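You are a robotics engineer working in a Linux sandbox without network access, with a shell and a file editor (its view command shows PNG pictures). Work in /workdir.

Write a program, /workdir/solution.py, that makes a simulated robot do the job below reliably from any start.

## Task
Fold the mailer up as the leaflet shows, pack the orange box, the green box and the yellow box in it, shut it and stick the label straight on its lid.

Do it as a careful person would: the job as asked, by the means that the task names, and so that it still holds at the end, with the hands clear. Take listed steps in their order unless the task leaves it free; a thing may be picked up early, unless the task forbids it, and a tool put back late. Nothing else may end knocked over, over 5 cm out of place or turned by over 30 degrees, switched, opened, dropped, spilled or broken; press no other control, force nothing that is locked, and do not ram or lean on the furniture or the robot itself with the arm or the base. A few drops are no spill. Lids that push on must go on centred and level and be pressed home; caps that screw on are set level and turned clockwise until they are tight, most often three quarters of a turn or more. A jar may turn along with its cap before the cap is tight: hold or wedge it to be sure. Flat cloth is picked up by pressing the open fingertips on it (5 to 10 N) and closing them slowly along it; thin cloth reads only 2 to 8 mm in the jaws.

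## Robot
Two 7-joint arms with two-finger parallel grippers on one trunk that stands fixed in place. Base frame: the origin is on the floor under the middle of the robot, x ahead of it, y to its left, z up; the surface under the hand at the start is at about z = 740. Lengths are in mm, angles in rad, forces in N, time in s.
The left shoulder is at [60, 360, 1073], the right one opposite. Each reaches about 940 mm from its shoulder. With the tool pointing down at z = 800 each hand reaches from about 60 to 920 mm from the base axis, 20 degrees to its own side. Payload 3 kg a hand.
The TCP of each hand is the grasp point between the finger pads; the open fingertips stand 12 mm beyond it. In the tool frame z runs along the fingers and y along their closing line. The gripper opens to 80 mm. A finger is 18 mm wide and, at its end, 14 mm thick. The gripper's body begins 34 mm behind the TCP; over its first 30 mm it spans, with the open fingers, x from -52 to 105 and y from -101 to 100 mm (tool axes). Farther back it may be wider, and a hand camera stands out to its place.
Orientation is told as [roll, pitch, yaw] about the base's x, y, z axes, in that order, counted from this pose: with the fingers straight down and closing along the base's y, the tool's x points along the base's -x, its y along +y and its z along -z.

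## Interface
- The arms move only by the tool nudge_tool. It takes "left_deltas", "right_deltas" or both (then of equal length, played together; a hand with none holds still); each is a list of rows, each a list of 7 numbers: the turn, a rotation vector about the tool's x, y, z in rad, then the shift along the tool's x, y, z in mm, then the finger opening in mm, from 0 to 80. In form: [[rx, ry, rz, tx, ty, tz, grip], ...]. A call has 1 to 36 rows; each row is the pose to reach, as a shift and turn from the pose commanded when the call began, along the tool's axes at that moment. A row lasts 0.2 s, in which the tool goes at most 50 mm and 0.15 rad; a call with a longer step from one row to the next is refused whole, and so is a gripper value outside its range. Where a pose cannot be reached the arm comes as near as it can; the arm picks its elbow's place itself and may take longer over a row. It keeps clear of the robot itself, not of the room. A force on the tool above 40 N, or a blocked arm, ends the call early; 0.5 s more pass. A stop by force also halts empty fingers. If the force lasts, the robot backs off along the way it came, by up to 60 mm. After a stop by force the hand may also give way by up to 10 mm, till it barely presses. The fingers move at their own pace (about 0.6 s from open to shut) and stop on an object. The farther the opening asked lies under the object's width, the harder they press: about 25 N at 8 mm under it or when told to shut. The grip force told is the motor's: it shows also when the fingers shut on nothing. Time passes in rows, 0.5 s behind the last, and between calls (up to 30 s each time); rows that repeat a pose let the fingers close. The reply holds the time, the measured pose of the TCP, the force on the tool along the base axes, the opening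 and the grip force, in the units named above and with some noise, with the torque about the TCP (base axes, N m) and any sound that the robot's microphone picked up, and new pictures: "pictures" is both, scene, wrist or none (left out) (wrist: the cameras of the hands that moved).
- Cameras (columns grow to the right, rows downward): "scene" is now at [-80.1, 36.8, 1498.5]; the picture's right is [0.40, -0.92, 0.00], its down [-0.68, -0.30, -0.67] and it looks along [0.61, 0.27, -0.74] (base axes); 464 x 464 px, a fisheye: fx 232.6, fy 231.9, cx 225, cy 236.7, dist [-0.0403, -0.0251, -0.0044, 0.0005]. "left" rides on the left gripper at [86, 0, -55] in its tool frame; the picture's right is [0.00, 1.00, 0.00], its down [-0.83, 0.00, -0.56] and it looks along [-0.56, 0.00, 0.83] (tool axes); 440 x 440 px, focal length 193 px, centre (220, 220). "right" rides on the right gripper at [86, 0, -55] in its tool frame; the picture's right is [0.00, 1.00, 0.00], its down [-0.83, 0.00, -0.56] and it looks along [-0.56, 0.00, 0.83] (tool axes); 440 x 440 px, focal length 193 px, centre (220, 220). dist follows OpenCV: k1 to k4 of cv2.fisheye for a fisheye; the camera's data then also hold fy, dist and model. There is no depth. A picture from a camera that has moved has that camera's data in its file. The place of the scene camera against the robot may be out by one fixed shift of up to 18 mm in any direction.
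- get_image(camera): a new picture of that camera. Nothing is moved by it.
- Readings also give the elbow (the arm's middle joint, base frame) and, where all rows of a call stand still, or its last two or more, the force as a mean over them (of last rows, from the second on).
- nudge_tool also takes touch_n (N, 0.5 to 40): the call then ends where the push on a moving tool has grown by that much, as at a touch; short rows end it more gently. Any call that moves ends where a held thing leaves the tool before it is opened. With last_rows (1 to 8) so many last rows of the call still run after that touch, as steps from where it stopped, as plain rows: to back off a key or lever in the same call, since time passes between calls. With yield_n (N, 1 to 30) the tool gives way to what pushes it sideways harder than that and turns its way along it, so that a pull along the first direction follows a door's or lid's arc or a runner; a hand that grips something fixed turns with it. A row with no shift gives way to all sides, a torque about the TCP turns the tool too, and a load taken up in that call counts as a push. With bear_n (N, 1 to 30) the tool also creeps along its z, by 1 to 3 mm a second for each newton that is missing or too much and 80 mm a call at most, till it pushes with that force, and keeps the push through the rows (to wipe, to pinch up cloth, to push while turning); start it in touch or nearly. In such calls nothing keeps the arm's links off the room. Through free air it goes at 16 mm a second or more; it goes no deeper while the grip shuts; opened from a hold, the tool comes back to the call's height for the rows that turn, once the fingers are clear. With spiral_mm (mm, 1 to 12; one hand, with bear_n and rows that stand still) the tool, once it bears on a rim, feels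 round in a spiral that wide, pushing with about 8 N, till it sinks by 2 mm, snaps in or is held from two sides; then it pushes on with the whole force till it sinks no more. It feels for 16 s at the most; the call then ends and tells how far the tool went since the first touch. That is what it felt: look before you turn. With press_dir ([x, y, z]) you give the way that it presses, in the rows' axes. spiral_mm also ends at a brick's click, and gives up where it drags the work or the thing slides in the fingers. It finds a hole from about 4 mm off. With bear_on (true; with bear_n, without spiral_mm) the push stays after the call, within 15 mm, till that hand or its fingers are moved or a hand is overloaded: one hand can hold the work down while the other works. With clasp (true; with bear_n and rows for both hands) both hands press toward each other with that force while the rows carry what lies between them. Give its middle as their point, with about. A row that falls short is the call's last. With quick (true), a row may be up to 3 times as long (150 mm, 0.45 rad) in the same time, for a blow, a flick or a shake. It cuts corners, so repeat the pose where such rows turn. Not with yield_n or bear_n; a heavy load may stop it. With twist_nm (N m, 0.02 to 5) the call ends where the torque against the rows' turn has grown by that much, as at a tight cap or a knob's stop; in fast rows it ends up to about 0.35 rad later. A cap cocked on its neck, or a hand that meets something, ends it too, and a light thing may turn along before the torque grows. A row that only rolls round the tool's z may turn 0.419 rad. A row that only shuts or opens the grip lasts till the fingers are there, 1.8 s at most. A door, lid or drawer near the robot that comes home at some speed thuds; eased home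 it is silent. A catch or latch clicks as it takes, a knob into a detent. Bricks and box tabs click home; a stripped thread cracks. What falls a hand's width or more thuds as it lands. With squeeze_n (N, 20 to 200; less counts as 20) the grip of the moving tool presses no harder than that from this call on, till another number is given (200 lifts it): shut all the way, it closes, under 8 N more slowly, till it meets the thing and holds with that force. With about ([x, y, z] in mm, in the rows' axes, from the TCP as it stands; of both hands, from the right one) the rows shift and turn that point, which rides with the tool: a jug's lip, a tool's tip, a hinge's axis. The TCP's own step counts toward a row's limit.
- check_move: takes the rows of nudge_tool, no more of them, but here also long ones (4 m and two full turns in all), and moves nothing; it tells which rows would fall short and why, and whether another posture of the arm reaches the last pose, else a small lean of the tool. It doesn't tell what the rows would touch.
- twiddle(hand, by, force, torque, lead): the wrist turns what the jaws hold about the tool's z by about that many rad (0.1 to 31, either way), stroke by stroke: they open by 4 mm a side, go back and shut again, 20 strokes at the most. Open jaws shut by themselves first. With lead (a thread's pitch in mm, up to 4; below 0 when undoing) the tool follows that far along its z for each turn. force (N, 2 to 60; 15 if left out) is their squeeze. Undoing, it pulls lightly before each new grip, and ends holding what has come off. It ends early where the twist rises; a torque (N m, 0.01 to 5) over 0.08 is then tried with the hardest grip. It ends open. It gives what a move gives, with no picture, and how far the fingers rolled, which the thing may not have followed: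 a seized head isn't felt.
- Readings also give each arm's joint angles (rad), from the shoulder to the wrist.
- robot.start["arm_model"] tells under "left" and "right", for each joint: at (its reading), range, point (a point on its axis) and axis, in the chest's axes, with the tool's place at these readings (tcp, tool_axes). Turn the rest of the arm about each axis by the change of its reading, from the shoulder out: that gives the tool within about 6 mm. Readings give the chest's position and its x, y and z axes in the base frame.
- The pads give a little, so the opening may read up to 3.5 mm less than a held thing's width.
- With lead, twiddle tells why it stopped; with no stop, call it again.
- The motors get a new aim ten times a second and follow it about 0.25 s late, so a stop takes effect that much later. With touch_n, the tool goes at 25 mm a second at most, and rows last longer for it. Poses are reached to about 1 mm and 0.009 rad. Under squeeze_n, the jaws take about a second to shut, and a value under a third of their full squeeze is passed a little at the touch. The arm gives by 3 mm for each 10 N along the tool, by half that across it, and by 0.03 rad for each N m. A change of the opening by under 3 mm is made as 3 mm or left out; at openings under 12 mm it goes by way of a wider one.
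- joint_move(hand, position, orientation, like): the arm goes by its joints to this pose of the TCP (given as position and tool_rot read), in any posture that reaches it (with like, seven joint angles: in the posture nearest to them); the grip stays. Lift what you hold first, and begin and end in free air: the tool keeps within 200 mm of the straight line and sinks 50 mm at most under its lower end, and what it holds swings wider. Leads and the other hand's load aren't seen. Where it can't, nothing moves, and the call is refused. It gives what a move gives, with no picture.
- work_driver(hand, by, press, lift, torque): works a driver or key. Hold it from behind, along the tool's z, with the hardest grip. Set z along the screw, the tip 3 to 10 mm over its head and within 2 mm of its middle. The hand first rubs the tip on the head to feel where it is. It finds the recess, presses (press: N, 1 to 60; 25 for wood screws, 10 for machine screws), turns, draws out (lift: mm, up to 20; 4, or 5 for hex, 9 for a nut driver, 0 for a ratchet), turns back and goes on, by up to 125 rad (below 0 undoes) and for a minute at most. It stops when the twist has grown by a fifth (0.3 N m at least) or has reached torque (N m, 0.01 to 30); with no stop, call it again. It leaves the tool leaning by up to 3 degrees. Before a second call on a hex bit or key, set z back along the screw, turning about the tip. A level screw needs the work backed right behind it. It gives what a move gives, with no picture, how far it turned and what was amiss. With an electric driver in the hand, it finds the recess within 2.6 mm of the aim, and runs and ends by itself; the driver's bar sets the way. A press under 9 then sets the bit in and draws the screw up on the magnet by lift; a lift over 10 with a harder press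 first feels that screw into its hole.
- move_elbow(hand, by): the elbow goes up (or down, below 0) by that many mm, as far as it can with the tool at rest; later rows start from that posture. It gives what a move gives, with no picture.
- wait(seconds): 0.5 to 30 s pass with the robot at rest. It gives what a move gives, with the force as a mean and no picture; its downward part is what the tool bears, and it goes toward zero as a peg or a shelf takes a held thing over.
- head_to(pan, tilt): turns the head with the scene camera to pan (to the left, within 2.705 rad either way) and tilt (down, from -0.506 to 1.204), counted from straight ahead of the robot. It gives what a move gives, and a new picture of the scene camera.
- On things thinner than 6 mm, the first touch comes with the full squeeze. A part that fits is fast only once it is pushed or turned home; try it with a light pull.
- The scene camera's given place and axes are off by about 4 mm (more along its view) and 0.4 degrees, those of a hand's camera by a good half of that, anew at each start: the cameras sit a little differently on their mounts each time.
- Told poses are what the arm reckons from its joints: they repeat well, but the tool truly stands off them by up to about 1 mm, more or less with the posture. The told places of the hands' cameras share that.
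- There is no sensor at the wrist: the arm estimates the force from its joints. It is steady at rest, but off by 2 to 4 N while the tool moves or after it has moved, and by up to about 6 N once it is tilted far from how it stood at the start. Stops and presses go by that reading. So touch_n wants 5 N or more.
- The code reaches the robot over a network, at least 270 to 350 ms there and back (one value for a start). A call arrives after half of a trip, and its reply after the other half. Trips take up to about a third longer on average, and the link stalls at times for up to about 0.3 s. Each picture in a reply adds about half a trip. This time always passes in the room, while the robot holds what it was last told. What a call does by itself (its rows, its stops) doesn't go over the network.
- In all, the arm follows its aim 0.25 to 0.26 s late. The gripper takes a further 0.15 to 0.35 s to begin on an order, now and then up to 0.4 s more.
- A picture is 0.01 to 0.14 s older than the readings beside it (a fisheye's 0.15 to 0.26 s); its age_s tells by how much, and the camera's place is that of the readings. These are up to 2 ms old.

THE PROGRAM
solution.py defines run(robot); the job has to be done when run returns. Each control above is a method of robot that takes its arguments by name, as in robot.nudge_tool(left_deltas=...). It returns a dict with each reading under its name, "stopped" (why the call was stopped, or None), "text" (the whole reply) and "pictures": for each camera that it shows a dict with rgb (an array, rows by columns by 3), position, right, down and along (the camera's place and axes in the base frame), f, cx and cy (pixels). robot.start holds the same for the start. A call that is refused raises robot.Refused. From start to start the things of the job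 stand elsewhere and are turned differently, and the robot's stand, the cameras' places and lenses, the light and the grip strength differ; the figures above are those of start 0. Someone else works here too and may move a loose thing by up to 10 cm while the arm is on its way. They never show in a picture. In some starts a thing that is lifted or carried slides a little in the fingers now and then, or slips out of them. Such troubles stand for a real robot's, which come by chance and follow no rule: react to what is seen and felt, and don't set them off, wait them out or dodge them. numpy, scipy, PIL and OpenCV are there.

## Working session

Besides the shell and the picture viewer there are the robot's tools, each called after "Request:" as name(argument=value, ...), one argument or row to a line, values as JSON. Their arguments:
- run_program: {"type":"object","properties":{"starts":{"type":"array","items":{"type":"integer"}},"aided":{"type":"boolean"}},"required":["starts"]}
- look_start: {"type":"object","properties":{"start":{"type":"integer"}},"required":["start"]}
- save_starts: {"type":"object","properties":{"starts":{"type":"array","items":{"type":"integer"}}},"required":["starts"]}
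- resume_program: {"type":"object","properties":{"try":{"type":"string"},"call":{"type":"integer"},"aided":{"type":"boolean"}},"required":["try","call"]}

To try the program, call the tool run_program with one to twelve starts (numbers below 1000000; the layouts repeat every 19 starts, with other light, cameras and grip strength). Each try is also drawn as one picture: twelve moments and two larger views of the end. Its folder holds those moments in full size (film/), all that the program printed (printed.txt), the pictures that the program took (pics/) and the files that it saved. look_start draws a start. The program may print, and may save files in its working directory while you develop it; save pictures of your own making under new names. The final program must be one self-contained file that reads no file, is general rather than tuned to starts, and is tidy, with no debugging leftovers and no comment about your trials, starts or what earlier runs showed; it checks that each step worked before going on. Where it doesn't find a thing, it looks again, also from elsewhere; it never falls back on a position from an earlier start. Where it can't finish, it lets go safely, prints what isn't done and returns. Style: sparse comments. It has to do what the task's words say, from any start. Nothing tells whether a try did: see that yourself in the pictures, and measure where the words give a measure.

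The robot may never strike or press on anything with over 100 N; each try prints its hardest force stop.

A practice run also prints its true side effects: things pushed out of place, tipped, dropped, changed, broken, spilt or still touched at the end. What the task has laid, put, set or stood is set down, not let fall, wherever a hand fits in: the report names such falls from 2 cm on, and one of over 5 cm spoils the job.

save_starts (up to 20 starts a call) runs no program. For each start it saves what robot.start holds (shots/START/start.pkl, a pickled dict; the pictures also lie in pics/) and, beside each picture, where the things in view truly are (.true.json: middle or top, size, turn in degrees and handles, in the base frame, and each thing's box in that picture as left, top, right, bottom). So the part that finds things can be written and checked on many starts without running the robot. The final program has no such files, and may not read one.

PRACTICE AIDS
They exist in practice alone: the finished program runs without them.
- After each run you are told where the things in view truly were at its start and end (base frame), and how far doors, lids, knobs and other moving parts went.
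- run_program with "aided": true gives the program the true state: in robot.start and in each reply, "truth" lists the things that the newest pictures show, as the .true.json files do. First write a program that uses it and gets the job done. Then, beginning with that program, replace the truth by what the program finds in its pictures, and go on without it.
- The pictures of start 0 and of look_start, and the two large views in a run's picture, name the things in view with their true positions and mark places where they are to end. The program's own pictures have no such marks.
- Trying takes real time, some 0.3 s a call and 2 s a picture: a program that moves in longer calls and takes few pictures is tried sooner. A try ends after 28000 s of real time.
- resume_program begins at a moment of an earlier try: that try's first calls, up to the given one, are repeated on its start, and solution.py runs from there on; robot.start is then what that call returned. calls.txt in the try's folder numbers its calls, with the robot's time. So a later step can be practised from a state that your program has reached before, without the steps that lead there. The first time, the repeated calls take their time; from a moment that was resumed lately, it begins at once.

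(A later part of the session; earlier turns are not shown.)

```bash
cd /workdir && sed -n 350,910p src/e_job.py
```

```text
        """Hooks the front wall from below at the table's edge and bends it well past upright."""
        # So near the body only the farther arm has room to bend.
        side = 1 if self.mailer['y'] < 30 else -1
        hook, y = hand(180, 180, 20), np.clip(-side * self.mailer['y'] - 90, -55, 60)

        def holder(z, x=33, out=0):
            return against(hand(180, 0, 40), (x, side * (y - 105 - out), z), 80)

        def finger(x, z):
            return at(hook, (x, side * y, z), 0, (-9, 0, 12))

        def under(angle):
            radius = np.interp(angle, [25, 50, 70, 90], [70.5, 71, 71, 60])
            rim = finger(-61.5 - radius * cos(angle) - 1.5 * sin(angle), 1.5 + radius * sin(angle) - 1.5 * cos(angle))
            return shifted(rim, hook[:, 2] * np.interp(angle, [70, 90], [13, 0]))

        self.both({side: [tcp(hand(), (-60, side * y, 170)), finger(-145, 50)], -side: [holder(170, 33, 60), holder(80)]})
        self.fly({side: [finger(-145, -13)], -side: [holder(7)]})
        self.both({side: [finger(-131, -13)], -side: [holder(-3), holder(-6.5, 30)]}, step=1.6)
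        self.go(side, *map(under, [*range(0, 140, 5), *range(140, 157, 2)]))
        self.arms.wait(8)
        self.fly({side: [*map(under, range(150, 69, -10)), finger(-105, 80), tcp(hand(), (-110, side * y, 150))]})
        self.fly({-side: [holder(120)]})

    def raise_wing(self):
        """Clasps the lid by its wings and lifts the right one by friction, which gives a finger room beneath it."""
        def rim(side, angle, bite, by=0):
            if side > 0:
                return shifted(against(hand(-115), (205, 150 - bite, 0), 0, heading(90)), by)
            return shifted(at_rim(side, 205, 87.5, 62.5, angle, bite), by)

        self.both({side: [rim(side, 0, -30, 150 * UP)] for side in HANDS})
        self.skim({side: rim(side, 0, -8, SKIM * UP) for side in HANDS})
        self.both({side: [rim(side, 0, bite, SKIM * UP) for bite in (0, 4, 4)] for side in HANDS}, step=2)
        self.go(-1, *[rim(-1, angle, np.interp(angle, [30, 70], [4, 2])) for angle in range(3, 61, 3)])
        self.fly({-1: [rim(-1, angle, -4, -3 * UP) for angle in range(54, 15, -8)] + [rim(-1, 20, -15), rim(-1, 20, -15, 100 * UP)],
                  1: [rim(1, 0, bite, SKIM * UP) for bite in (2, 0, -2, -2, -2, -10)] + [rim(1, 0, -10, 130 * UP)]})

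    def lift_back(self):
        """Lifts lid and back wall by the raised wing until they no longer lie flat."""
        def under(angle, y=-97, up=0):
            point = (75.5 + 121 * cos(angle) - 12 * sin(angle), y, 2.3 + 121 * sin(angle) + 12 * cos(angle) + up)
            return at(hand(90, -90, 50), point, 0, (9, 0, 12))

        def holder(z):
            return tcp(hand(), (-28, 20, z), 80)

        self.both({1: [holder(200)], -1: [under(0, -190, 150), under(0, -165, 80)]})
        self.fly({1: [holder(19)], -1: [under(0, -152, 2)]})
        self.both({1: [holder(7.5)], -1: [under(0, -134)]}, step=1.6)
        # Close to its crease the wing carries the lid without folding.
        self.go(-1, under(0, -130, 10), under(0, -120, 26), under(0, -102, 2), under(2), under(6), step=5)
        self.go(-1, *map(under, range(8, 105, 4)))
        self.fly({-1: [under(angle, np.interp(angle, [32, 72, 104], [-122, -103, -97])) for angle in range(96, 31, -8)]})
        # The finger stays under the wing while the hold is changed, or the blank would tip onto its lid.
        self.fly({1: [holder(30), holder(150)]})
        self.hold_flap(1)
        self.fly({-1: [under(24, -122), under(24, -190)]})

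    def raise_back(self):
        """Pushes the back wall well past upright with a finger behind the lid."""
        if self.mailer['back'] < 20:
            self.lift_back()
        else:
            self.go(-1, shifted(behind_lid(18, 130), 130 * UP))
            self.hold_flap(1)
        self.fly({-1: [behind_lid(18, 110)]})
        self.go(-1, *map(behind_lid, [18, *range(20, 125, 4), *range(127, 149, 3)]))
        self.arms.wait(20)
        self.fly({-1: [*map(behind_lid, range(140, 55, -8)), behind_lid(56, 140)]})
        self.let_go(1)

    def push_wing(self, side, axes, y, start, end, dwell=0):
        """Pushes a wing of the standing lid along x."""
        away = (start, side * 230, 140)
        self.fly({side: [at(axes, (start, side * 230, 190)), at(axes, away), at(axes, (start, side * y, 137))]})
        self.go(side, *[at(axes, (end, side * y, 137))] * (1 + dwell), step=14)
        self.fly({side: [at(axes, (start, side * (y + 5), 137)), at(axes, away)]})

    def fold_ears(self, side):
        """Sweeps both ears inward one by one, then bends them together past square."""
        def jaws(x, y, grip, z=20, skew=0):
            return at(hand((-90 - skew) * side, (90 - skew) * side, 50), (x, side * y, z), grip, (9, 0, 12))

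        self.hold_flap(-side, STEEP)
        if self.mailer['back'] > 76:
            # With the back wall leaning out a little, its ear swings clear of the side flap.
            self.push_wing(-1, hand(90, -90, 70), 118, 0, 78)
        self.fly({side: [jaws(20, 230, 80, 150), jaws(20, 220, 80, 90)]})
        self.go(side, jaws(30, 175, 80, 40), jaws(56, 162, 80), jaws(56, 134, 80), step=20)
        # The skew keeps the palm off the end of the front ear.
        self.go(side, jaws(20, 134, 80), jaws(0, 132, 80), jaws(2, 122, 56, 20, 6), *[jaws(3, 105, 44, 20, 12)] * 2, step=8)
        self.go(side, jaws(3, 135, 44, 20, 12), jaws(0, 185, 44), jaws(-125, 185, 0), jaws(-125, 134, 0), step=20)
        self.go(side, jaws(-70, 136, 0), jaws(-50, 130, 0), jaws(-36, 116, 0), jaws(-32, 99, 0), step=8)
        # Met on their ends instead of their faces, the ears would jam like struts.
        self.go(side, jaws(-32, 160, 0), *[jaws(2, 160, 72)] * 2, jaws(2, 150, 72), step=20)
        self.go(side, jaws(2, 122, 72), jaws(2, 117, 60), jaws(3, 112, 50), jaws(3, 108, 44), step=8)
        self.go(side, jaws(3, 95, 48), jaws(3, 86, 57), jaws(3, 81, 65), jaws(3, 76, 76), step=3)
        for x in (-1, 7):
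            self.go(side, jaws(x, 76, 76), step=2)
            self.arms.wait(5)
        self.fly({side: [jaws(0, 130, 50, 30), jaws(0, 200, 50, 80)]}, step=15)
        self.let_go(-side)

    def stand_walls(self):
        """Nudges the front and back wall upright."""
        axes = hand(-90, 90, 60)
        self.hold_flap(-1, STEEP)
        self.fly({1: [at(axes, (-110, 200, 150)), at(axes, (-110, 170, 70))]})
        self.go(1, *[at(axes, (x, y, 55)) for x, y in ((-110, 80), (-78, 80), (-75, 80), (-95, 80))], at(axes, (-95, 200, 90)), step=15)
        self.push_wing(1, axes, 135, 95 + 135 * cos(self.mailer['back']) / sin(self.mailer['back']), 66)
        self.let_go(-1)

    def flatten_wing(self):
        """Pinches the right wing and bends it back out of the right wall's way."""
        def jaws(angle, grip=0, radius=45, z=146):
            return tcp(hand(90 - angle, -90 - angle, 75), (65, -87.5, z) + radius * heading(-90 - angle), grip)

        start = min(self.mailer['wing', -1], 20)
        self.hold_wall()
        self.fly({-1: [jaws(start, 56, 150, 190), jaws(start, 56, 100)]})
        self.go(-1, jaws(start, 56), *[jaws(start)] * 3, step=15)
        self.go(-1, *map(jaws, [*np.linspace(start, -24, 9), -24, -24, -24, -17, -10, -4]))
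        self.fly({-1: [jaws(-4, 30)] * 3 + [jaws(-4, 30, 140)]}, step=20)
        self.let_go(1)

    def fold_wall(self, side):
        hold = self.hold_wall if side < 0 else lambda: self.hold_flap(-1)
        x = -5 if side > 0 else -25
        outer, fold = self.mailer['outer', side], self.mailer['top', side] + self.mailer['inner', side]
        hold()
        if outer + fold < 24:
            self.lift_flap(side)
        if outer < 10:
            self.crease_wall(side, x, np.clip(outer + fold, 26, 60))
        self.roll_wall(side, x)
        try:
            self.latch_wall(side, x)
        except Trouble:
            # A wall that has not locked springs against the jaws and would lift the mailer with them.
            self.let_go(-side)
            hold()
            point, axes, _ = self.here(side)
            self.fly({side: [(point, axes, 80)] * 4})
            raise
        self.let_go(-side)

    def lift_flap(self, side):
        """Lifts the end of a side flap by friction, then again from beneath, and bends its inner wall up."""
        def rim(angle, bite, by=0):
            return shifted(at_rim(side, 0, 176, 72, angle, bite), by)

        self.go(side, rim(0, -8, 130 * UP))
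        self.skim({side: rim(0, -8, SKIM * UP)})
        self.go(side, *[rim(0, bite, SKIM * UP) for bite in (2, 6, 6)], step=1.3)
        self.go(side, *[rim(angle, np.interp(angle, [20, 60], [6, 3])) for angle in range(3, 55, 3)])
        self.go(side, *[rim(angle, -4) for angle in range(54, 5, -8)], rim(6, 4, SKIM * UP), step=5)
        self.go(side, *[rim(angle, np.interp(angle, [10, 60], [6, 14])) for angle in range(10, 87, 4)])
        self.fly({side: [*[rim(angle, 8) for angle in range(78, 27, -10)], rim(28, -12), rim(28, -12, 90 * UP)]})

    def crease_wall(self, side, x, slope):
        """Pinches the inner wall and raises the outer wall with it, which breaks the crease at the floor."""
        def jaws(outer, fold, grip=0, radius=48, tilt=None):
            axes = hand(180, 90 * side, 90 - outer - fold if tilt is None else tilt)
            return at(axes, on_wall(side, x, outer, fold, radius), grip, (0, side * max(grip / 2, 1.5), 12))

        entry = jaws(0, slope - 12, 76, 77, 0)
        self.fly({side: [shifted(entry, 120 * UP), shifted(entry, 30 * UP)]})
        self.go(side, entry, jaws(2, max(slope - 12, 25), 70, 64, 0), jaws(7, 45, 56, 54, 5), jaws(12, 62, 40),
                *[jaws(12, 62, grip) for grip in (28, 16, 8, 0, 0)], step=6)
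        if self.arms.width(side) < 1:
            raise Trouble('the inner wall is not in the jaws')
        self.go(side, *[jaws(outer, 58 + 0.35 * outer) for outer in range(15, 55, 3)])
        self.fly({side: [jaws(40, 62), jaws(26, 48), *[jaws(26, 48, 14)] * 3, jaws(26, 48, 14, 100)]}, step=8)

    def roll_wall(self, side, x):
        """Rolls the flap up over the ears until the jaws straddle it."""
        def behind(outer):
            # Columns: outer wall, fold, the contact's distance from the fold, the hand's tilt, its opening.
            stations = np.array([(14, 22, 66, 25, 0), (16, 40, 52, 25, 0), (20, 54, 52, 25, 0), (32, 68, 53, 28, 0),
                                 (58, 78, 53, 43, 78), (70, 85, 47, 39, 72), (76, 87, 45, 34, 42), (88, 90, 45, 22, 42)])
            _, fold, radius, tilt, grip = (np.interp(outer, stations[:, 0], column) for column in stations.T)
            axes = hand(180, 90 * side, tilt)
            corners = fingertips(grip) @ axes.T
            foremost = np.average(corners, 0, np.exp(-side * corners[:, 1] / 1.5))
            return on_wall(side, x, outer, fold, radius) - foremost * (0, 1, 1), axes, grip

        def straddle(z, tilt, grip):
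            return at(hand(180, 90 * side, tilt), (x, side * 101, z), grip, (0, side * grip / 2, 12))

        self.fly({side: [shifted(behind(14), 90 * UP), behind(14)]})
        self.go(side, *map(behind, range(16, 89, 2)), step=7)
        self.go(side, straddle(50, 10, 42), straddle(35, 0, 42), step=4)
        self.go(side, *[straddle(35, 0, grip) for grip in (36, 30, 24, 20)], step=3)

    def latch_wall(self, side, x):
        """Squeezes the double wall, then presses its top down and inward until the tabs click into the floor."""
        def palm(z, tilt=0, grip=0):
            return at(hand(180, -90 * side, tilt), (x, side * 95, z - 20), grip, (0, 0, -14))

        def pump(top, z, tilt):
            # Jaws that clamp the wall come loose at a wider opening.
            grip = 16.5 if self.arms.squeeze(side) > 15 else 14
            self.go(side, *[palm(top, tilt, grip)] * 3, *[palm(z, tilt, 14)] * 2, step=1.6)

        self.arms.clicked = False
        # The closing jaws shift the mailer a little, so the holding hand eases off.
        point, axes = self.arms.pose(-side)
        self.arms.move({-side: [(point - 3 * UP, axes, 80) if side > 0 else (point, axes, 0)]})
        self.go(side, *[palm(82)] * 4, step=2)
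        if not 6 < self.arms.width(side) < 30:
            raise Trouble('the wall is not in the jaws')
        for _ in range(4):
            if self.arms.width(side) < 12:
                break
            self.go(side, *[palm(82, 6)] * 3, *[palm(82, -4)] * 3, palm(82), swing=0.045)
        # Tilted, the loose jaws keep the inner wall flat without braking it.
        self.go(side, *[palm(82, 0, 14)] * 4, *[palm(82, 16, 14)] * 2, swing=0.05)
        z = 65.5
        pump(82, z, 16)
        if side > 0:
            # While the back wall leans in, the corner of its ear keeps the wall's top up.
            self.let_go(-1)
            self.fly({-1: [behind_lid(68, 130), behind_lid(68)]})
            self.go(-1, behind_lid(80), behind_lid(91), step=5)
        for tilt, push in ((18, 32), (18, 34), (20, 36), (16, 36), (20, 38), (18, 38), (16, 42), (18, 42)):
            if not self.arms.clicked:
                z -= np.clip((push - np.linalg.norm(self.arms.force(side))) / 2.8, -1, 1.5)
                pump(73, z, tilt)
        self.go(side, palm(76, 10, 14), step=5, swing=0.06)
        if side > 0:
            self.fly({-1: [behind_lid(91, 130)]})
        if not self.arms.clicked:
            raise Trouble('the tabs did not click')
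        self.fly({side: [*[palm(76, 10, 30)] * 2, palm(82, 0, 30), palm(140, 0, 30)]}, step=10, swing=0.06)

    # -- Packing --

    def choose_grip(self, name):
        """The box's frame turned so that the hand comes from the end with most room, and the opening to use."""
        box, (_, _, back, _), width = self.boxes[name], SLOTS[name], BOXES[name][1]
        others = [place(ring(*np.divide(BOXES[other], 2), 16, 4), pose) for other, pose in self.boxes.items() if pose and other != name]
        obstacles = np.vstack([*others, surface(mailer_bodies(self.mailer)), place(ring(80, 60), self.label)])
        choices = []
        for yaw in ((box['yaw'] + 40) % 180 - 40 + flip for flip in (0, -180, 180)):
            for spare in (16, 8):
                half = (width + spare) / 2
                room = [(-back - 14, -back + 10, -half - 17, half + 17, 5), (-back - 60, -back + 35, -104, 104, 45),
                        (-back - 135, -back, -18, 18, 30)]
                gap = clearance(room, dict(box, yaw=yaw), obstacles)[0]
                if -110 < yaw < 155:
                    choices.append((min(gap, 4) + spare / 10 - abs(yaw - 50) / 200, dict(box, yaw=yaw), 2 * half))
        worth, frame, opening = max(choices, key=lambda choice: choice[0])
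        if worth < -3:
            raise Trouble(f'there is no room to take the {name} box')
        return frame, opening

    def box_view(self, waypoint, frame):
        view, = self.peek({-1: [waypoint]}, frame=frame, step=30)
        view.clear *= 1 - cv2.dilate(view.cover(mailer_bodies(self.mailer)), np.ones((7, 7)))
        return view

    def find_boxes(self, name):
        """Looks for the boxes that are left, on the board and then round the mailer, until the named one is seen."""
        board = dict(self.board, yaw=(self.board['yaw'] + 40) % 180 - 40)
        spots = [(board, 0, 0), (board, 0, 90), (board, 0, -90), (board, -70, 0)]
        for frame, x, y in spots + [(self.mailer, x, y) for x, y in ((0, -230), (120, -260), (-70, -200))]:
            view = self.box_view(tcp(hand(), (x - 10, y, 220), 80), frame)
            below = dict(frame, **dict(zip('xy', place((x, y, 0), frame))))
            self.boxes = {other: find_box(view, other, below, self.board, (170, 245)) for other in self.boxes}
            if self.boxes[name]:
                return
        raise Trouble(f'the {name} box cannot be found')

    def pick(self, name):
        """Takes a box, looking at it until it has stayed put; returns the frame that it was taken in."""
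        self.go(1, *self.aside(1))
        self.find_boxes(name)
        for height in (80, 40, 40, 40, 40, 40):
            frame, opening = self.choose_grip(name)
            self.boxes[name] = find_box(self.box_view(at_box(name, height, opening), frame), name, frame, self.board)
            if not self.boxes[name]:
                raise Trouble(f'the {name} box is not where it was')
            if height < 80 and distance(frame, self.boxes[name]) < 6:
                break
        frame, opening = self.choose_grip(name)
        self.go(-1, at_box(name, 20, opening), at_box(name, 0, opening), *[at_box(name, 0, 0)] * 4, frame=frame, step=5)
        if abs(self.arms.width(-1) - BOXES[name][1] + 2) > 5:
            raise Trouble(f'the {name} box is not in the jaws')
        self.boxes[name] = None
        return frame

    def put_back(self, name, frame):
        """Sets a box down along an arc about its free end, which lays it flat if it hangs."""
        reach = BOXES[name][0] / 2 + SLOTS[name][2]
        arc = [shifted(at_box(name, 2 + reach * sin(angle), 0), (reach * (1 - cos(angle)), 0, 0)) for angle in range(80, -1, -5)]
        self.go(-1, self.lifted(-1, 165))
        self.go(-1, shifted(arc[0], 90 * UP), *arc, frame=frame, step=30)

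    def pack(self, name):
        (x, y, z), tilt, _, _ = SLOTS[name]
        axes, opening = hand(180, 90, tilt), BOXES[name][1] + 7

        def way(grip):
            return [tcp(hand(), (-25, -170, 138), grip), tcp(axes, (x, 0.7 * y, 135), grip), tcp(axes, (x, 0.8 * y, z + 25), grip)]

        frame = self.pick(name)
        try:
            self.go(-1, at_box(name, 100, 0), frame=frame, step=25, carrying=True)
            view, = self.peek({-1: way(0)[:1]}, step=30, carrying=True)
            if hanging(view, name, *self.arms.pose(-1)):
                raise Trouble(f'the {name} box has swung down in the jaws')
            self.go(-1, *way(0)[1:], step=30, carrying=True)
            self.go(-1, tcp(axes, (x, y, z)), step=4, carrying=True)
        except Trouble:
            if self.arms.width(-1) > 20:
                self.put_back(name, frame)
            raise
        self.fly({-1: [tcp(axes, (x, y, z), opening)] * 4 + way(opening)[::-1]}, step=30)

    # -- Shutting --

    def fold_tuck(self):
        """Pinches the tuck flap from the side and rolls it forward."""
        def jaws(angle, y=-72, grip=0):
            point = knee(0) + 52 * np.array([-sin(angle), 0, cos(angle)]) + (0, y, 0)
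            return tcp(turn((0, 1, 0), -angle) @ hand(90, -90, 90), point, grip)

        self.pin(1)
        self.fly({-1: [jaws(0, -230, 70), jaws(0, -130, 70)]})
        self.go(-1, jaws(0, -72, 70), *[jaws(0)] * 4, step=20)
        self.go(-1, *map(jaws, [*range(5, 101, 5), 100, 100, 100, *range(95, 59, -5)]))
        self.fly({-1: [jaws(58, -72, 30)] * 3 + [jaws(58, -220, 30)]}, step=25)
        self.let_go(1)

    def fold_wing(self, side):
        """Brings a wing round with one finger and squeezes it against the lid."""
        def jaws(x, y, grip=60):
            return at(hand(-90 * side, 90 * side, 80), (x + grip / 2, side * y, 145), grip)

        def round_to(angle):
            radius = np.interp(angle, [0, 90, 150], [48, 46, 42])
            x = 66 - radius * sin(angle) + 1.5 * cos(angle) + np.interp(angle, [80, 100], [14, 0])
            return jaws(x, 87.5 + radius * cos(angle) + 1.5 * sin(angle), 60 if angle < 115 else 68 - x)

        self.pin(-side)
        self.fly({side: [jaws(106, 220), jaws(106, 135)]}, step=30)
        self.go(side, *map(round_to, range(0, 111, 10)))
        self.go(side, *map(round_to, range(115, 156, 5)), step=4)
        self.arms.wait(4)
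        self.fly({side: [*map(round_to, range(145, 114, -10)), jaws(24, 85), jaws(24, 130), jaws(24, 220)]}, step=15)
        self.let_go(-side)

    def shut_lid(self):
        """Straddles the crease of the tuck flap, carries the lid down with the flap bent in, and presses it home."""
        def jaws(x, z, grip):
            return at(hand(90), (x + grip / 2, 0, z), grip)

        def hug(lid, tuck):
            angle, radius = lid + tuck, np.interp(lid, [20, 40, 58, 70], [48, 44, 37, 27])
            x, _, z = knee(lid) + [1.5 * cos(angle) - radius * sin(angle), 0, 1.5 * sin(angle) + radius * cos(angle)]
            rear = 62.2 + (1.5 - (z - 74.5) * sin(lid)) / cos(lid)
            return jaws(x, z, min(80, rear - x))

        def on_lid(lid, radius):
            return jaws(-17.8 - radius * sin(lid) + 1.5 * cos(lid), 74.5 + radius * cos(lid) + 1.5 * sin(lid), 80)

        start = min(self.mailer['lid'], 54)
        self.go(1, tcp(hand(90), (20, 230, 300), 60))
        self.pin(-1)
        if start < 15:
            self.fly({1: [jaws(34, 290, 60), jaws(34, 255, 60)]})
            self.go(1, jaws(34, 230, 60), jaws(31, 213, 60), jaws(27, 195, 60), jaws(22, 180, 60), hug(0, 112), step=5)
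        else:
            self.fly({1: [shifted(hug(start, 50), by) for by in ((0, 0, 130), (0, 0, 30))]})
            self.go(1, *[hug(start, tuck) for tuck in range(52, 113, 6)], step=4)
        self.go(1, *[hug(lid, 112) for lid in range(3, 58, 3) if lid > start])
        self.go(1, *[hug(lid, np.interp(lid, [62, 70], [112, 106])) for lid in range(58, 71, 2)])
        # Once the flap is well in, friction holds the lid; a pad that slid along it would drag the mailer.
        self.go(1, on_lid(76, 50), on_lid(84, 50), step=1.6)
        self.let_go(-1)
        self.fly({1: [on_lid(50, 52), on_lid(62, 100)]}, step=15)
        self.go(1, on_lid(76, 100), on_lid(84, 100), step=4)
        self.go(1, on_lid(88, 100), on_lid(92, 100), on_lid(92, 100), step=2)
        self.fly({1: [on_lid(70, 100), jaws(-100, 200, 80)]}, step=15)

    # -- The label --

    def holds_label(self):
        return 0.1 < self.arms.width(1) < 2

    def spot_label(self):
        """Looks at the label on the feeder until it has stayed put."""
        self.fly({1: [self.lifted(1, 170)], -1: self.aside(-1)})
        for x, z in ((45, 110), (45, 70), (30, 90), (60, 90), (45, 70)):
            views = self.peek({1: [tcp(hand(), (x, 0, z), 80)]}, frame=self.label)
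            before, found = self.label, find_label(views, self.label)
            self.label = found or find_feeder(views + self.overview(), self.table) or before
            if found and z < 100 and distance(before, found) < 3:
                return
        raise Trouble('the label cannot be made out')

    def peel_label(self):
        """Pinches the label's free end and lifts it off the feeder."""
        end, inward = np.array([-41.0, 0, 0]), np.array([sin(45), 0, -cos(45)])
        closing = [nip(end + up * UP, grip) for grip, up in ((40, 0), (30, 0), (20, 0), (10, 1), (0, 3), (0, 4), (0, 4), (0, 4))]
        for _ in range(4):
            try:
                if not self.holds_label():
                    self.spot_label()
                    self.fly({1: [nip(end - 60 * inward + 80 * UP, 40), nip(end - 40 * inward, 40)]}, frame=self.label)
                    self.go(1, *closing, frame=self.label, step=8)
                self.go(1, nip(end + (39, 0, 104)), frame=self.label, step=5)
                if self.holds_label():
                    return
            except Trouble:
                if not self.holds_label():
                    self.withdraw()
        raise Trouble('the label does not come off the feeder')

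    def stick_label(self):
        """Sets the hanging label's far edge on the lid, lays it down, and pins it while the jaws let go."""
        def corner(x, z, grip=0, tilt=45):
            return nip(np.array([x - 3, 0, z]), grip, tilt, grip / 2)

        def arc(angle):
            return corner(58.7 - 98 * cos(angle), 75 + 98 * sin(angle), 0, np.interp(angle, [10, 53], [52, 45]))

        presser = hand(-40, -40, 40)
        self.fly({1: [corner(0, 180)]}, step=12)
        if not self.holds_label():
            raise Trouble('the label has left the jaws')
        self.go(1, corner(0, 170), corner(0, 154), step=3)
        self.go(1, *map(arc, range(51, 14, -3)))
        self.go(1, corner(-36.5, 92, 0, 52), step=2)
        self.go(-1, tcp(hand(-60, -60, 40), (60, -230, 200)))
        self.press(-1, presser, np.array([35, -10, 76.5]), 0, 2.5, against(presser, (100, -100, 150)))
        self.go(1, *[corner(-36.5, 92, grip, 52) for grip in (4, 8, 12, 12, 12)])
        self.go(1, corner(-45, 92, 12, 52), corner(-75, 86, 12, 52), step=2)
        self.fly({1: [corner(-85, 105, 12, 52), corner(-70, 180, 12, 45), *self.aside(1)]}, step=25)
        self.fly({-1: [against(presser, (35, -10, 95)), at(hand(), (35, 0, 95))]}, step=20)
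        # The lid's free end gives way by a few mm.
        for x, y, _ in block((42, 14, -14, -42), (-20, 20), [0]):
            self.go(-1, *[at(hand(), (x, y, z + 0.045 * x)) for z in (82, 77, 74.5, 72.5, 70.5, 70.5, 82)])

    def check_parcel(self):
        self.look()
        if not self.shut():
            self.attempt(self.shut_lid, [], SHUT, self.shut)
        middle = dict(self.mailer, z=TABLE + 76.5)
        label = find_label([view for view in self.views if view.camera.name != 'scene'], middle)
        if not label or distance(label, middle) > 20:
            raise Trouble('the label is not seen straight on the lid')

    # -- The order of work --

    def attempt(self, step, rooms, angles=(), done=None):
        """Does a step and looks at what came of it, up to five times.

        angles gives, for each crease that moves, the angle it should come to rest at and by how much it may miss.
        """
        angles = dict(angles)
        for _ in range(5):
            trouble = None
            try:
                if rooms and self.mailer['lid'] < 30:
                    self.make_room(rooms)
                step()
            except Trouble as error:
                trouble = error
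                self.withdraw()
            self.look({crease: float(angle) for crease, (angle, _) in angles.items()})
            folded = all(abs(self.mailer[crease] - angle) <= slack for crease, (angle, slack) in angles.items())
            if done() if done else folded and not trouble:
                return
        raise trouble or Trouble('it does not look as it should')

    def squared(self):
        depth = local((self.mailer['x'], self.mailer['y'], 0), self.table)[0]
        return 88 < depth < 110 and abs(self.mailer['yaw'] - self.table['yaw']) < 3

    def shut(self):
        return self.mailer['lid'] > 82 and self.mailer['back'] > 85 and self.mailer['tuck'] > 65

    def steps(self):
        rooms = list(ROOM)

        def step(action, room, angles=(), done=None):
            return lambda: self.attempt(action, rooms[rooms.index(room):] if room else [], angles, done)

        def ears(wall, angle):
            return {(wall + ' ear', side): (angle, 90) for side in HANDS}

        def inward(side):
            return {('front ear', side): (85, 25), ('back ear', side): (85, 25), 'front': (80, 20), 'back': (64, 25)}

        def double(side):
            return {('outer', side): (90, 6), ('top', side): (80, 40), ('inner', side): (100, 40),
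                    ('front ear', side): (90, 25), ('back ear', side): (90, 25), 'front': (89, 8), 'back': (89, 8)}

        def pack(name):
            self.attempt(lambda: self.pack(name), rooms[rooms.index('pack'):], (), lambda: packed(self.views, name, self.mailer))
            del self.boxes[name]

        return [
            ('find the things', self.survey),
            ('lay the blank square', step(lambda: self.square_up(rooms), None, (), self.squared)),
            ('raise the front wall', step(self.raise_front, None, {'front': (86, 8), **ears('front', -26)})),
            ('raise a wing', step(self.raise_wing, 'wing', {('wing', -1): (30, 13), ('wing', 1): (0, 15)})),
            ('raise the back wall', step(self.raise_back, 'back', {'back': (82, 7), 'lid': (0, 20), ('wing', -1): (33, 30),
                                                                  **ears('back', -4)})),
            ('fold in the right ears', step(lambda: self.fold_ears(-1), 'right ears', inward(-1))),
            ('fold in the left ears', step(lambda: self.fold_ears(1), 'left ears', inward(1))),
            ('stand the walls upright', step(self.stand_walls, 'left ears', {'front': (90, 6), 'back': (88, 5), ('wing', 1): (0, 20)})),
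            ('fold and lock the left wall', step(lambda: self.fold_wall(1), 'left wall', double(1))),
            ('flatten the right wing', step(self.flatten_wing, 'right wall', {('wing', -1): (-4, 14)})),
            ('fold and lock the right wall', step(lambda: self.fold_wall(-1), 'right wall', double(-1))),
            *[(f'pack the {name} box', lambda name=name: pack(name)) for name in BOXES],
            ('fold the tuck flap', step(self.fold_tuck, 'lid', {'tuck': (51, 14), 'lid': (0, 15)})),
            ('fold the right wing', step(lambda: self.fold_wing(-1), 'lid', {('wing', -1): (90, 15), 'lid': (0, 15)})),
            ('fold the left wing', step(lambda: self.fold_wing(1), 'lid', {('wing', 1): (90, 15), 'lid': (0, 15)})),
            ('shut the lid', step(self.shut_lid, 'lid', SHUT, self.shut)),
            ('peel the label', self.peel_label),
            ('stick the label on', self.stick_label),
            ('check the parcel', self.check_parcel)]


def run(robot):
    job = Job(robot)
    steps = job.steps()
    for i, (_, step) in enumerate(steps):
        try:
            step()
        except Trouble as trouble:
            job.withdraw()
            print(f'Stopped: {trouble}. Not done: ' + ', '.join(name for name, _ in steps[i:]) + '.')
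            return
    print('The mailer is folded, packed, shut and labelled.')
```

```bash
cd /workdir && cat build.py dev.py && cat snap.py && cat x.py | head -40
```

```text
"""build.py [stop=N] [from=RUN:STEP] [x=extra.py] | final"""
import sys,glob,pickle,zlib,base64
s=''.join(open(f).read() for f in sorted(glob.glob('/workdir/src/*.py')))
A=dict(a.split('=') for a in sys.argv[1:] if '=' in a)
if 'final' not in sys.argv:
    d=open('/workdir/dev.py').read()
    if 'stop' in A: d=d.replace('STOP = None','STOP = '+A['stop'])
    if 'dense' in A: d=d.replace('DENSE = ()','DENSE = '+repr(A['dense'].split(',')))
    if 'tries' in A: s=s.replace('for _ in range(5):\n            trouble','for _ in range(%s):\n            trouble'%A['tries'])
    if 'split' in A: s=s.replace('batch, rows = rows[:36], rows[36:]','k = %s if any(fr.name in DENSE for fr in traceback.extract_stack()) else 36; batch, rows = rows[:k], rows[k:]'%A['split'])
    if 'keys' in A: d=d.replace('KEYS = ()','KEYS = '+repr(A['keys'].split(',')))
    if 'from' in A:
        run,i=A['from'].split(':'); run=glob.glob(f'/workdir/runs/{run}*')[0]; st=pickle.load(open(run+'/states.pkl','rb'))[int(i)]
        d=d.replace('STATE = None','STATE = '+repr(base64.b64encode(zlib.compress(pickle.dumps(st))).decode())); print('resume',run.split('/')[-1],'call',st['n'],st['name'])
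    s+=d
    if 'x' in A: s+=open(A['x']).read()
open('/workdir/solution.py','w').write(s); compile(s,'s','exec')


# ======== DEV ========
import pickle, time, traceback, base64, zlib
STATE = None
STOP = None
DENSE = ()
KEYS = ()
SHORT = {'front': 'F', 'back': 'B', 'lid': 'lid', 'tuck': 'tuck', **{(k, s): n + v for s, n in ((1, 'l'), (-1, 'r')) for k, v in {'front ear': 'FE', 'back ear': 'BE', 'wing': 'W', 'outer': 'O', 'top': 'T', 'inner': 'I'}.items()}}
LONG = {'mailer front wall': 'front', 'mailer back wall': 'back', 'mailer lid': 'lid', 'mailer tuck flap': 'tuck', **{f'mailer {HANDS[s]} {a}': (k, s) for s in HANDS for a, k in {'front ear': 'front ear', 'back ear': 'back ear', 'lid wing': 'wing', 'outer wall': 'outer', 'wall top': 'top', 'inner wall': 'inner'}.items()}}
QR = np.array([[-2.86, -1.73, -2.86, 0.1, -2.86, -0.58, -3.65], [2.86, 1.73, 2.86, 3.04, 2.86, 3.12, 2.08]])
def L(*a):
    with open('log.txt', 'a') as f: print(*a, file=f)
def truth_of(reply):
    T = {}
    for t in reply.get('truth') or []:
        if t['name'] in LONG: T[LONG[t['name']]] = t['now']
        elif t['name'] == 'mailer': T.update(x=t['centre'][0], y=t['centre'][1], yaw=(t['yaw'] + 180) % 180 - 90, tilt=t['tilt'], zz=t['centre'][2])
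        else: T[t['name']] = t
    for t in reply.get('truth') or []:
        if 'back' not in T and 'x' in T and t['name'].endswith('back ear') and t['now'] > 40:
            c = local(t['centre'], dict(x=T['x'], y=T['y'], z=TABLE, yaw=T['yaw'])); r = 28 * sin(t['now'])
            T['back'] = np.degrees(np.arctan2(c[2] - 1.5, c[0] - 61.5) - np.arctan2(r, 36))
    return T
def fmt(p): return '(%.1f,%.1f,%.1f)' % (p['x'], p['y'], p['yaw']) if p and 'x' in p else str(None)
class Proxy:
    def __init__(s, r, n=0): s.r, s.n, s.Refused, s.start, s.job, s.last, s.T = r, n, r.Refused, r.start, None, r.start, {}
    def __getattr__(s, name):
        f = getattr(s.r, name)
        def call(**k):
            where = [fr for fr in traceback.extract_stack() if fr.name not in ('move', 'both', 'go', 'fly', 'call', 'peek', 'wait', '<lambda>')][-1]
            dense = name == 'nudge_tool' and 'pictures' not in k and any(fr.name in DENSE for fr in traceback.extract_stack())
            if dense: k['pictures'] = 'both'
            try: rep = f(**k)
            except s.Refused as e:
                L('   REFUSED', where.name, e); raise
            s.n += 1; s.last = rep if rep['pictures'] else s.last; s.T.update(truth_of(rep))
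            msg = ''
            for side, h in HANDS.items():
                if h + '_deltas' in k:
                    o, ax, _ = s.job.arms.aim[side]; want = o + ax @ np.array(k[h + '_deltas'][-1][3:6])
                    e = (np.array(rep[h + '_position']) - want) @ turn(UP, s.job.mailer['yaw'])
                    msg += ' %s[%d] e=%s w=%.1f' % (h[0], len(k[h + '_deltas']), ','.join('%.1f' % v for v in e), rep[h + '_width']) + (' g=%.0f' % rep[h + '_grip_force'] if rep[h + '_grip_force'] > 2 and rep[h + '_width'] > 1 else '')
                q = np.array(rep[h + '_joint angles']); mg = np.minimum(q - QR[0], QR[1] - q)
                if h + '_deltas' in k and mg.min() < 0.15 or k.get('hand') == h: msg += ' %sq=%s' % (h[0], ','.join('%.1f' % v for v in q))
                F = np.array(rep[h + '_ft_force']) @ turn(UP, s.job.mailer['yaw'])
                if np.abs(F).max() > 4: msg += ' %sF=%s' % (h[0], ','.join('%.0f' % v for v in F))
            odd = [l for l in rep['text'].split('\n') if any(w in l for w in ('reach', 'heard', 'short', 'itself', 'near'))]
            L(s.n, 't=%.0f' % rep['clock'], '%s:%d' % (where.name, where.lineno), msg, 'STOP ' + rep['stopped'][:90] if rep['stopped'] else '', *[l[:200] for l in odd])
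            if dense:
                T = truth_of(rep); L('        T', fmt(T), 'tilt', T.get('tilt'), *['%s=%.1f' % (n, T[k]) for k, n in SHORT.items() if abs(T.get(k, 0)) > 2.5 and (not KEYS or n in KEYS)])
            return rep
        return call
def pack_pics(views):
    return [(v.camera.name, {**v.picture, 'rgb': cv2.imencode('.png', v.picture['rgb'])[1]}, v.opening) for v in views]
_vinit = View.__init__
def vinit(s, c, p, opening=None): _vinit(s, c, p, opening); s.opening = opening
View.__init__ = vinit
PX = None
def record(kind, views, *args):
    with open('looks.pkl', 'ab') as f:
        pickle.dump(dict(kind=kind, n=PX.n, pics=pack_pics(views), args=args, truth=truth_of(PX.last), cams={n: dict(c.__dict__) for n, c in PX.job.cameras.items()}), f)
_fm, _fl, _fb, _pk = find_mailer, find_label, find_box, packed
def find_mailer(views, state, moved=(), span=None):
    t = time.process_time(); out = _fm(views, state, moved, span); record('mailer', views, dict(state), list(moved), span, out); T = truth_of(PX.last)
    if out: L('   SEEN', fmt(out), 'true', fmt(T), 'tilt', T.get('tilt'), 'ov=%.2f' % overlap(views, 'brown', mailer_bodies(out)), *['%s=%.0f/%s' % (n, out[k], '%.0f' % T[k] if k in T else '?') for k, n in SHORT.items() if abs(out[k]) > 2.5 or abs(T.get(k, 0)) > 2.5], 'cpu %.1f' % (time.process_time() - t))
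    else: L('   NOT SEEN span', span, 'true', fmt(T), *['%s=%.0f' % (n, T[k]) for k, n in SHORT.items() if abs(T.get(k, 0)) > 2.5])
    return out
def tt(name):
    t = truth_of(PX.last).get(name); return t and (t['centre'], t['yaw'], t['tilt'])
def find_label(views, guess):
    out = _fl(views, guess); record('label', views, dict(guess), out); L('   LABEL', fmt(out), 'true', tt('label')); return out
def find_box(view, name, guess, board, *a):
    out = _fb(view, name, guess, board, *a); record('box', [view], name, dict(guess), board, a, out); L('   BOX', name, fmt(out), 'true', tt(name + ' box')); return out
def packed(views, name, mailer):
    out = _pk(views, name, mailer); record('packed', views, name, dict(mailer), out); t = tt(name + ' box')
    L('   PACKED', name, out, t and (local(t[0], mailer).round(), t[1] - round(mailer['yaw']), t[2])); return out
_sw = hanging
def hanging(view, name, *a):
    out = _sw(view, name, *a); record('swing', [view], name, a, out); L('   SWING', name, out); return out
_bp = Job.best_place
def best_place(s, rooms, depths):
    g, gap = _bp(s, rooms, depths); L('   ROOM', rooms[0], 'now %.0f' % s.gaps(rooms[0], s.mailer)[0], 'best', fmt(g), '%.0f' % gap); return g, gap
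Job.best_place = best_place
_att = Job.withdraw
def withdraw(s):
    import sys
    L('   WITHDRAW', str(sys.exc_info()[1])[:60], *[f'{fr.name}:{fr.lineno}' for fr in traceback.extract_tb(sys.exc_info()[2])]); _att(s)
Job.withdraw = withdraw
def run(robot):
    global PX
    st = pickle.loads(zlib.decompress(base64.b64decode(STATE))) if STATE else None
    PX = px = Proxy(robot, st['n'] if st else 0)
    if st: px.start = dict(robot.start, pictures={})
    job = px.job = Job(px)
    if st:
        job.__dict__.update(st['job'])
        for n, d in st['cams'].items(): job.cameras[n] = Camera.__new__(Camera); job.cameras[n].__dict__.update(d)
        if st['boxes']: job.look()
    steps = job.steps(); states = {}
    for i, (name, step) in enumerate(steps):
        if st and i < st['i']: continue
        states[i] = dict(i=i, name=name, n=px.n, boxes=name.startswith('pack'), job={k: pickle.loads(pickle.dumps(v)) for k, v in job.__dict__.items() if k not in ('robot', 'arms', 'cameras', 'views')}, cams={n: dict(c.__dict__) for n, c in job.cameras.items()})
        pickle.dump(states, open('states.pkl', 'wb'))
        if i == STOP: print('stopped before', name); return
        L('==', i, name, 'call', px.n)
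        try: step()
        except Trouble as trouble:
            job.withdraw(); print(f'Stopped in {i} {name}: {trouble}'); L('FAILED', name, trouble); return
        except Exception:
            L('FAILED', traceback.format_exc()); raise
        if i == 0: L('   table', fmt(job.table), 'board', fmt(job.board), 'label', fmt(job.label), *[(n, c.fix.round(1)) for n, c in job.cameras.items()])
    L('DONE'); print('done')

def run(robot):
    r = robot.start; print({k: r[k] for k in r if k.split('_')[-1] in ('position', 'width', 'force', 'rot') and 'chest' not in k})
    T = {}
    for c in ('scene', 'left', 'right'): T.update(truth_of(robot.get_image(camera=c)))
    print(fmt(T), 'tilt', T.get('tilt'), *['%s=%.1f' % (n, T[k]) for k, n in SHORT.items() if abs(T.get(k, 0)) > 2.5])

def run(robot):
    global PX, DENSE
    st = pickle.loads(zlib.decompress(base64.b64decode(STATE)))
    PX = px = Proxy(robot, 37); px.start = dict(robot.start, pictures={})
    job = px.job = Job(px); job.__dict__.update(st['job'])
    def under(angle, y=-96, up=0):
        point = (75.5 + 121 * cos(angle) - 12 * sin(angle), y, 2.3 + 121 * sin(angle) + 12 * cos(angle) + up)
        return at(hand(90, -90, 50), point, 0, (9, 0, 12))
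    def holder(z):
        return tcp(hand(), (-28, 20, z), 80)
    job.both({1: [holder(200)], -1: [under(0, -190, 150), under(0, -165, 80)]})
    job.fly({1: [holder(19)], -1: [under(0, -152, 2)]})
    job.both({1: [holder(6)], -1: [under(0, -134)]}, step=1.8)
    job.go(-1, under(0, -130, 10), under(0, -120, 26), step=5)
    DENSE = ('trial',)
    def trial():
        job.go(-1, under(0, -102, 1), step=5)
        job.go(-1, under(0, -96, 1), step=2)
        for a in (4, 8, 12, 16, 24, 32): job.go(-1, under(a), step=8)
        for a in (48, 64, 80, 96, 112): job.go(-1, *map(under, range(a - 12, a + 1, 4)))
        job.fly({-1: [under(angle, np.interp(angle, [32, 72, 104], [-122, -103, -96])) for angle in range(104, 31, -8)]})
    trial()
```

```bash
cd /workdir && ls runs | tail -8 && cat runs/120*/log.txt | cut -c1-220 | head -90; cat dn.sh; cat br.sh
```

```text
118_start94
118_start95
118_start96
118_start97
118_start98
118_start99
119_start98
120_start98
== 17 shut the lid call 264
   ROOM lid now 15 best (486.4,71.6,0.5) 22
265 t=938 shut_lid:1309  l[2] e=0.9,0.1,0.4 w=59.8 
        T (490.0,108.0,2.0) tilt 0 tuck=48.7
266 t=940 press:745  r[4] e=0.6,0.1,0.1 w=0.0 
        T (490.0,108.0,2.0) tilt 0 tuck=48.7
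267 t=942 press:745  r[4] e=0.6,-0.3,-0.7 w=0.0 
        T (490.0,108.0,2.0) tilt 0 F=89.9 B=89.6 tuck=48.7
268 t=944 press:745  r[4] e=0.7,0.1,-0.1 w=0.0 
        T (490.0,108.0,2.0) tilt 0 F=89.9 B=89.6 tuck=48.7
269 t=946 press:745  r[4] e=0.8,-0.1,0.5 w=0.0 rF=0,3,4 
        T (490.0,108.0,2.0) tilt 0 F=89.9 B=89.6 tuck=48.7
270 t=948 press:745  r[4] e=0.6,0.9,-0.6 w=0.0 rF=0,5,3 
        T (490.0,108.0,2.0) tilt 0 F=89.9 B=89.6 tuck=48.7
271 t=950 press:745  r[4] e=-0.0,-0.1,0.0 w=0.0 rF=1,4,4 
        T (490.0,108.0,2.0) tilt 0 F=89.9 B=89.6 tuck=48.7
272 t=952 press:745  r[4] e=1.4,0.2,-0.1 w=0.0 rF=-0,4,5 
        T (490.0,108.0,2.0) tilt 0 F=89.9 B=89.6 tuck=48.7
273 t=953 press:745  r[1] e=0.9,0.4,0.0 w=0.0 rF=0,4,5 
        T (490.0,108.0,2.0) tilt 0 F=89.9 B=89.6 tuck=48.7
274 t=955 press:746  r[4] e=0.4,0.9,0.8 w=0.0 rF=1,5,7 
        T (490.0,108.0,2.0) tilt 0 F=89.9 B=89.6 tuck=48.7
275 t=957 press:746  r[3] e=0.7,1.0,4.7 w=0.0 rF=-0,5,18 
        T (490.0,108.0,2.0) tilt 0 F=89.9 B=89.6 tuck=48.7
276 t=959 press:748  r[2] e=0.7,1.8,6.6 w=0.0 rF=-2,5,23 
        T (490.0,108.0,2.0) tilt 0 F=89.9 B=89.6 tuck=48.7
277 t=961 shut_lid:1312  l[4] e=0.4,-0.9,0.5 w=59.8 rF=-1,5,22 
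        T (490.0,108.0,2.0) tilt 0 F=89.9 B=89.6 tuck=48.7
278 t=962 shut_lid:1312  l[3] e=1.2,-0.1,0.7 w=59.8 rF=-1,5,22 
        T (490.0,108.0,2.0) tilt 0 F=89.9 B=89.6 tuck=48.7
279 t=964 shut_lid:1313  l[4] e=-0.5,-0.3,-0.2 w=59.8 rF=-1,6,22 
        T (490.0,108.0,2.0) tilt 0 F=89.9 B=89.6 tuck=48.7
280 t=966 shut_lid:1313  l[4] e=-0.4,-0.2,0.0 w=59.8 rF=-1,5,22 
        T (490.0,108.0,2.0) tilt 0 F=89.9 B=89.7 tuck=58.9
281 t=968 shut_lid:1313  l[4] e=-0.6,-0.4,0.6 w=60.2 rF=-1,6,22 
        T (490.0,108.0,2.0) tilt 0 F=89.9 B=89.6 tuck=79.1
282 t=970 shut_lid:1313  l[4] e=-0.1,-0.3,2.0 w=60.2 lF=-0,4,8 rF=-1,5,22 
        T (490.0,108.0,2.0) tilt 0 F=89.9 B=89.5 tuck=98.4
283 t=973 shut_lid:1313  l[4] e=-0.1,-0.4,1.1 w=46.2 lF=2,3,5 rF=-1,5,22 
        T (490.0,108.0,2.0) tilt 0 F=89.9 B=89.7 lid=4.3 tuck=112.6
284 t=974 shut_lid:1313  l[1] e=-0.1,-0.4,1.0 w=46.2 rF=-1,6,22 
        T (490.0,108.0,2.0) tilt 0 F=89.9 B=90.0 lid=5.6 tuck=112.0
285 t=976 shut_lid:1317  l[4] e=0.7,-0.0,1.7 w=46.2 lF=-0,0,6 rF=-1,6,22 
        T (490.0,108.0,2.0) tilt 0 F=89.9 B=91.1 lid=14.5 tuck=113.8
286 t=978 shut_lid:1317  l[4] e=0.3,0.2,1.7 w=50.4 g=3 lF=1,2,7 rF=-1,6,22 
        T (490.0,108.0,2.0) tilt 0 F=89.9 B=91.1 lid=20.1 tuck=113.3
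287 t=981 shut_lid:1317  l[4] e=0.6,-0.1,2.5 w=54.6 g=2 lF=1,4,8 rF=-1,6,22 
        T (490.0,108.0,2.0) tilt 0 F=89.9 B=91.0 lid=31.2 tuck=113.7
288 t=983 shut_lid:1317  l[4] e=-0.0,-0.4,2.7 w=60.9 g=3 lF=0,2,7 rF=-0,6,21 
        T (490.0,108.0,2.0) tilt 0 F=89.9 B=91.0 lid=42.4 tuck=113.4
289 t=985 shut_lid:1317  l[3] e=0.0,-0.5,2.7 w=67.5 lF=0,2,6 rF=-0,6,21 
        T (491.0,108.0,2.0) tilt 0 F=89.9 B=90.9 lid=51.1 tuck=114.2
290 t=987 shut_lid:1318  l[4] e=0.2,-0.9,3.9 w=73.1 lF=-2,3,12 rF=0,6,21 
        T (491.0,108.0,2.0) tilt 0 F=89.9 B=90.7 lid=56.1 tuck=112.5
291 t=989 shut_lid:1318  l[3] e=0.2,-0.5,4.9 w=78.8 lF=-1,4,13 rF=0,6,20 
        T (491.0,108.0,2.0) tilt 0 F=89.9 B=90.0 lid=62.0 tuck=108.6
292 t=991 shut_lid:1320  l[4] e=3.2,-0.6,3.1 w=79.8 g=3 lF=8,3,8 rF=-0,6,21 
        T (490.0,108.0,2.0) tilt 0 F=89.7 B=91.1 lid=64.3 tuck=105.8
293 t=993 shut_lid:1320  l[4] e=2.1,1.1,1.7 w=79.4 g=3 lF=6,5,4 rF=-2,5,22 
        T (485.0,109.0,5.0) tilt 0 F=89.6 B=91.1 lid=67.7 tuck=104.7
294 t=995 shut_lid:1320  l[4] e=2.3,1.1,4.2 w=79.1 lF=4,5,8 rF=-2,5,21 
        T (485.0,109.0,5.0) tilt 0 F=89.6 B=91.1 lid=72.3 tuck=102.8
295 t=996 shut_lid:1320  l[1] e=2.3,1.2,4.9 w=79.1 lF=-1,6,11 rF=-1,5,21 
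        T (485.0,109.0,5.0) tilt 0 F=89.6 B=91.0 lid=73.2 tuck=102.5
296 t=998 let_go:766  lF=1,5,7 r[4] e=-0.6,0.4,-0.8 w=0.0 rF=0,6,4 
        T (485.0,108.0,4.0) tilt 0 F=89.6 B=91.0 lid=76.9 tuck=100.4
297 t=1000 let_go:766  lF=0,5,7 r[1] e=-0.6,-0.1,-0.5 w=0.0 rF=-0,5,3 
        T (485.0,108.0,4.0) tilt 0 F=89.6 B=91.0 lid=77.2 tuck=100.2
298 t=1002 shut_lid:1322  l[4] e=0.2,0.3,-0.8 w=78.4 lF=1,4,-0 rF=0,4,3 
        T (488.0,108.0,4.0) tilt 0 F=89.4 B=90.6 lid=67.3 tuck=104.3
299 t=1003 shut_lid:1322  l[2] e=-0.1,-0.6,-0.6 w=78.4 rF=-0,5,3 
        T (488.0,108.0,4.0) tilt 0 F=89.4 B=90.6 lid=67.3 tuck=104.3
300 t=1005 shut_lid:1323  l[4] e=0.5,0.1,0.7 w=78.0 rF=-0,5,3 
        T (488.0,108.0,4.0) tilt 0 F=89.4 B=90.6 lid=69.9 tuck=103.5
301 t=1007 shut_lid:1323  l[4] e=-0.2,0.4,0.4 w=78.4 rF=-0,5,3 
        T (488.0,108.0,4.0) tilt 0 F=89.4 B=90.7 lid=78.8 tuck=99.0
302 t=1009 shut_lid:1323  l[2] e=0.1,0.3,0.7 w=78.4 rF=-0,5,3 
        T (488.0,108.0,4.0) tilt 0 F=89.4 B=90.7 lid=82.6 tuck=96.2
303 t=1011 shut_lid:1324  l[4] e=0.3,0.3,0.0 w=78.0 rF=-0,5,3 
        T (488.0,108.0,4.0) tilt 0 F=89.4 B=90.7 lid=87.2 tuck=92.4
304 t=1013 shut_lid:1324  l[4] e=0.3,0.3,0.2 w=78.0 rF=-0,5,3 
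        T (488.0,108.0,4.0) tilt 0 F=89.4 B=90.7 lid=91.5 tuck=88.1
305 t=1014 shut_lid:1324  l[1] e=0.3,0.3,0.3 w=78.0 rF=0,5,3 
        T (488.0,108.0,4.0) tilt 0 F=89.4 B=90.7 lid=91.5 tuck=88.1
306 t=1016 shut_lid:1325  l[4] e=-0.0,0.9,-0.3 w=78.4 rF=0,5,3 
        T (488.0,108.0,4.0) tilt 0 F=89.4 B=90.7 lid=91.5 tuck=88.1
307 t=1018 shut_lid:1325  l[4] e=-0.1,0.8,-0.1 w=78.4 rF=0,5,3 
        T (488.0,108.0,4.0) tilt 0 F=89.4 B=90.7 lid=91.5 tuck=88.1
308 t=1020 shut_lid:1325  l[2] e=0.4,0.6,-0.6 w=78.4 rF=0,5,3 
        T (488.0,108.0,4.0) tilt 0 F=89.4 B=90.7 lid=91.5 tuck=88.1
#!/bin/bash
# dense log in one line a call: dn.sh RUN pattern
cat /workdir/runs/$1*/log.txt | awk '/^ +T /{sub(/^ +T/,""); printf "%s\n",$0; next} {if(p)printf "\n"; p=0} /^[0-9]/{printf "%s",$0; next} {print}' | sed 's/ t=[0-9]*//; s/  */ /g' | grep -E "$2" | cut -c1-${3:-170}
#!/bin/bash
# brief report of runs: ./br.sh 095
for d in /workdir/runs/$1*; do echo "### $(basename $d) $(tail -1 $d/log.txt | cut -c1-100)"; awk '/^==/{h=$0; n=0} /WITHDRAW|REFUSED|STOP.*(limit|thud|block)|NOT SEEN.*\(250|SWING.* [3-9]0|PACKED.*False|reach/{if(h){print h; h=""}; print} /overview/{} ' $d/log.txt | sed 's/stopped in row/row/; s/the force on the tool passed its limit at/F/; s/(the readin.*//; s/attempt:[0-9]* //g; s/ go:[0-9]*//; s/ both:[0-9]* move:[0-9]*//; s/<lambda>:[0-9]* //' | cut -c1-${2:-170}; done
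```

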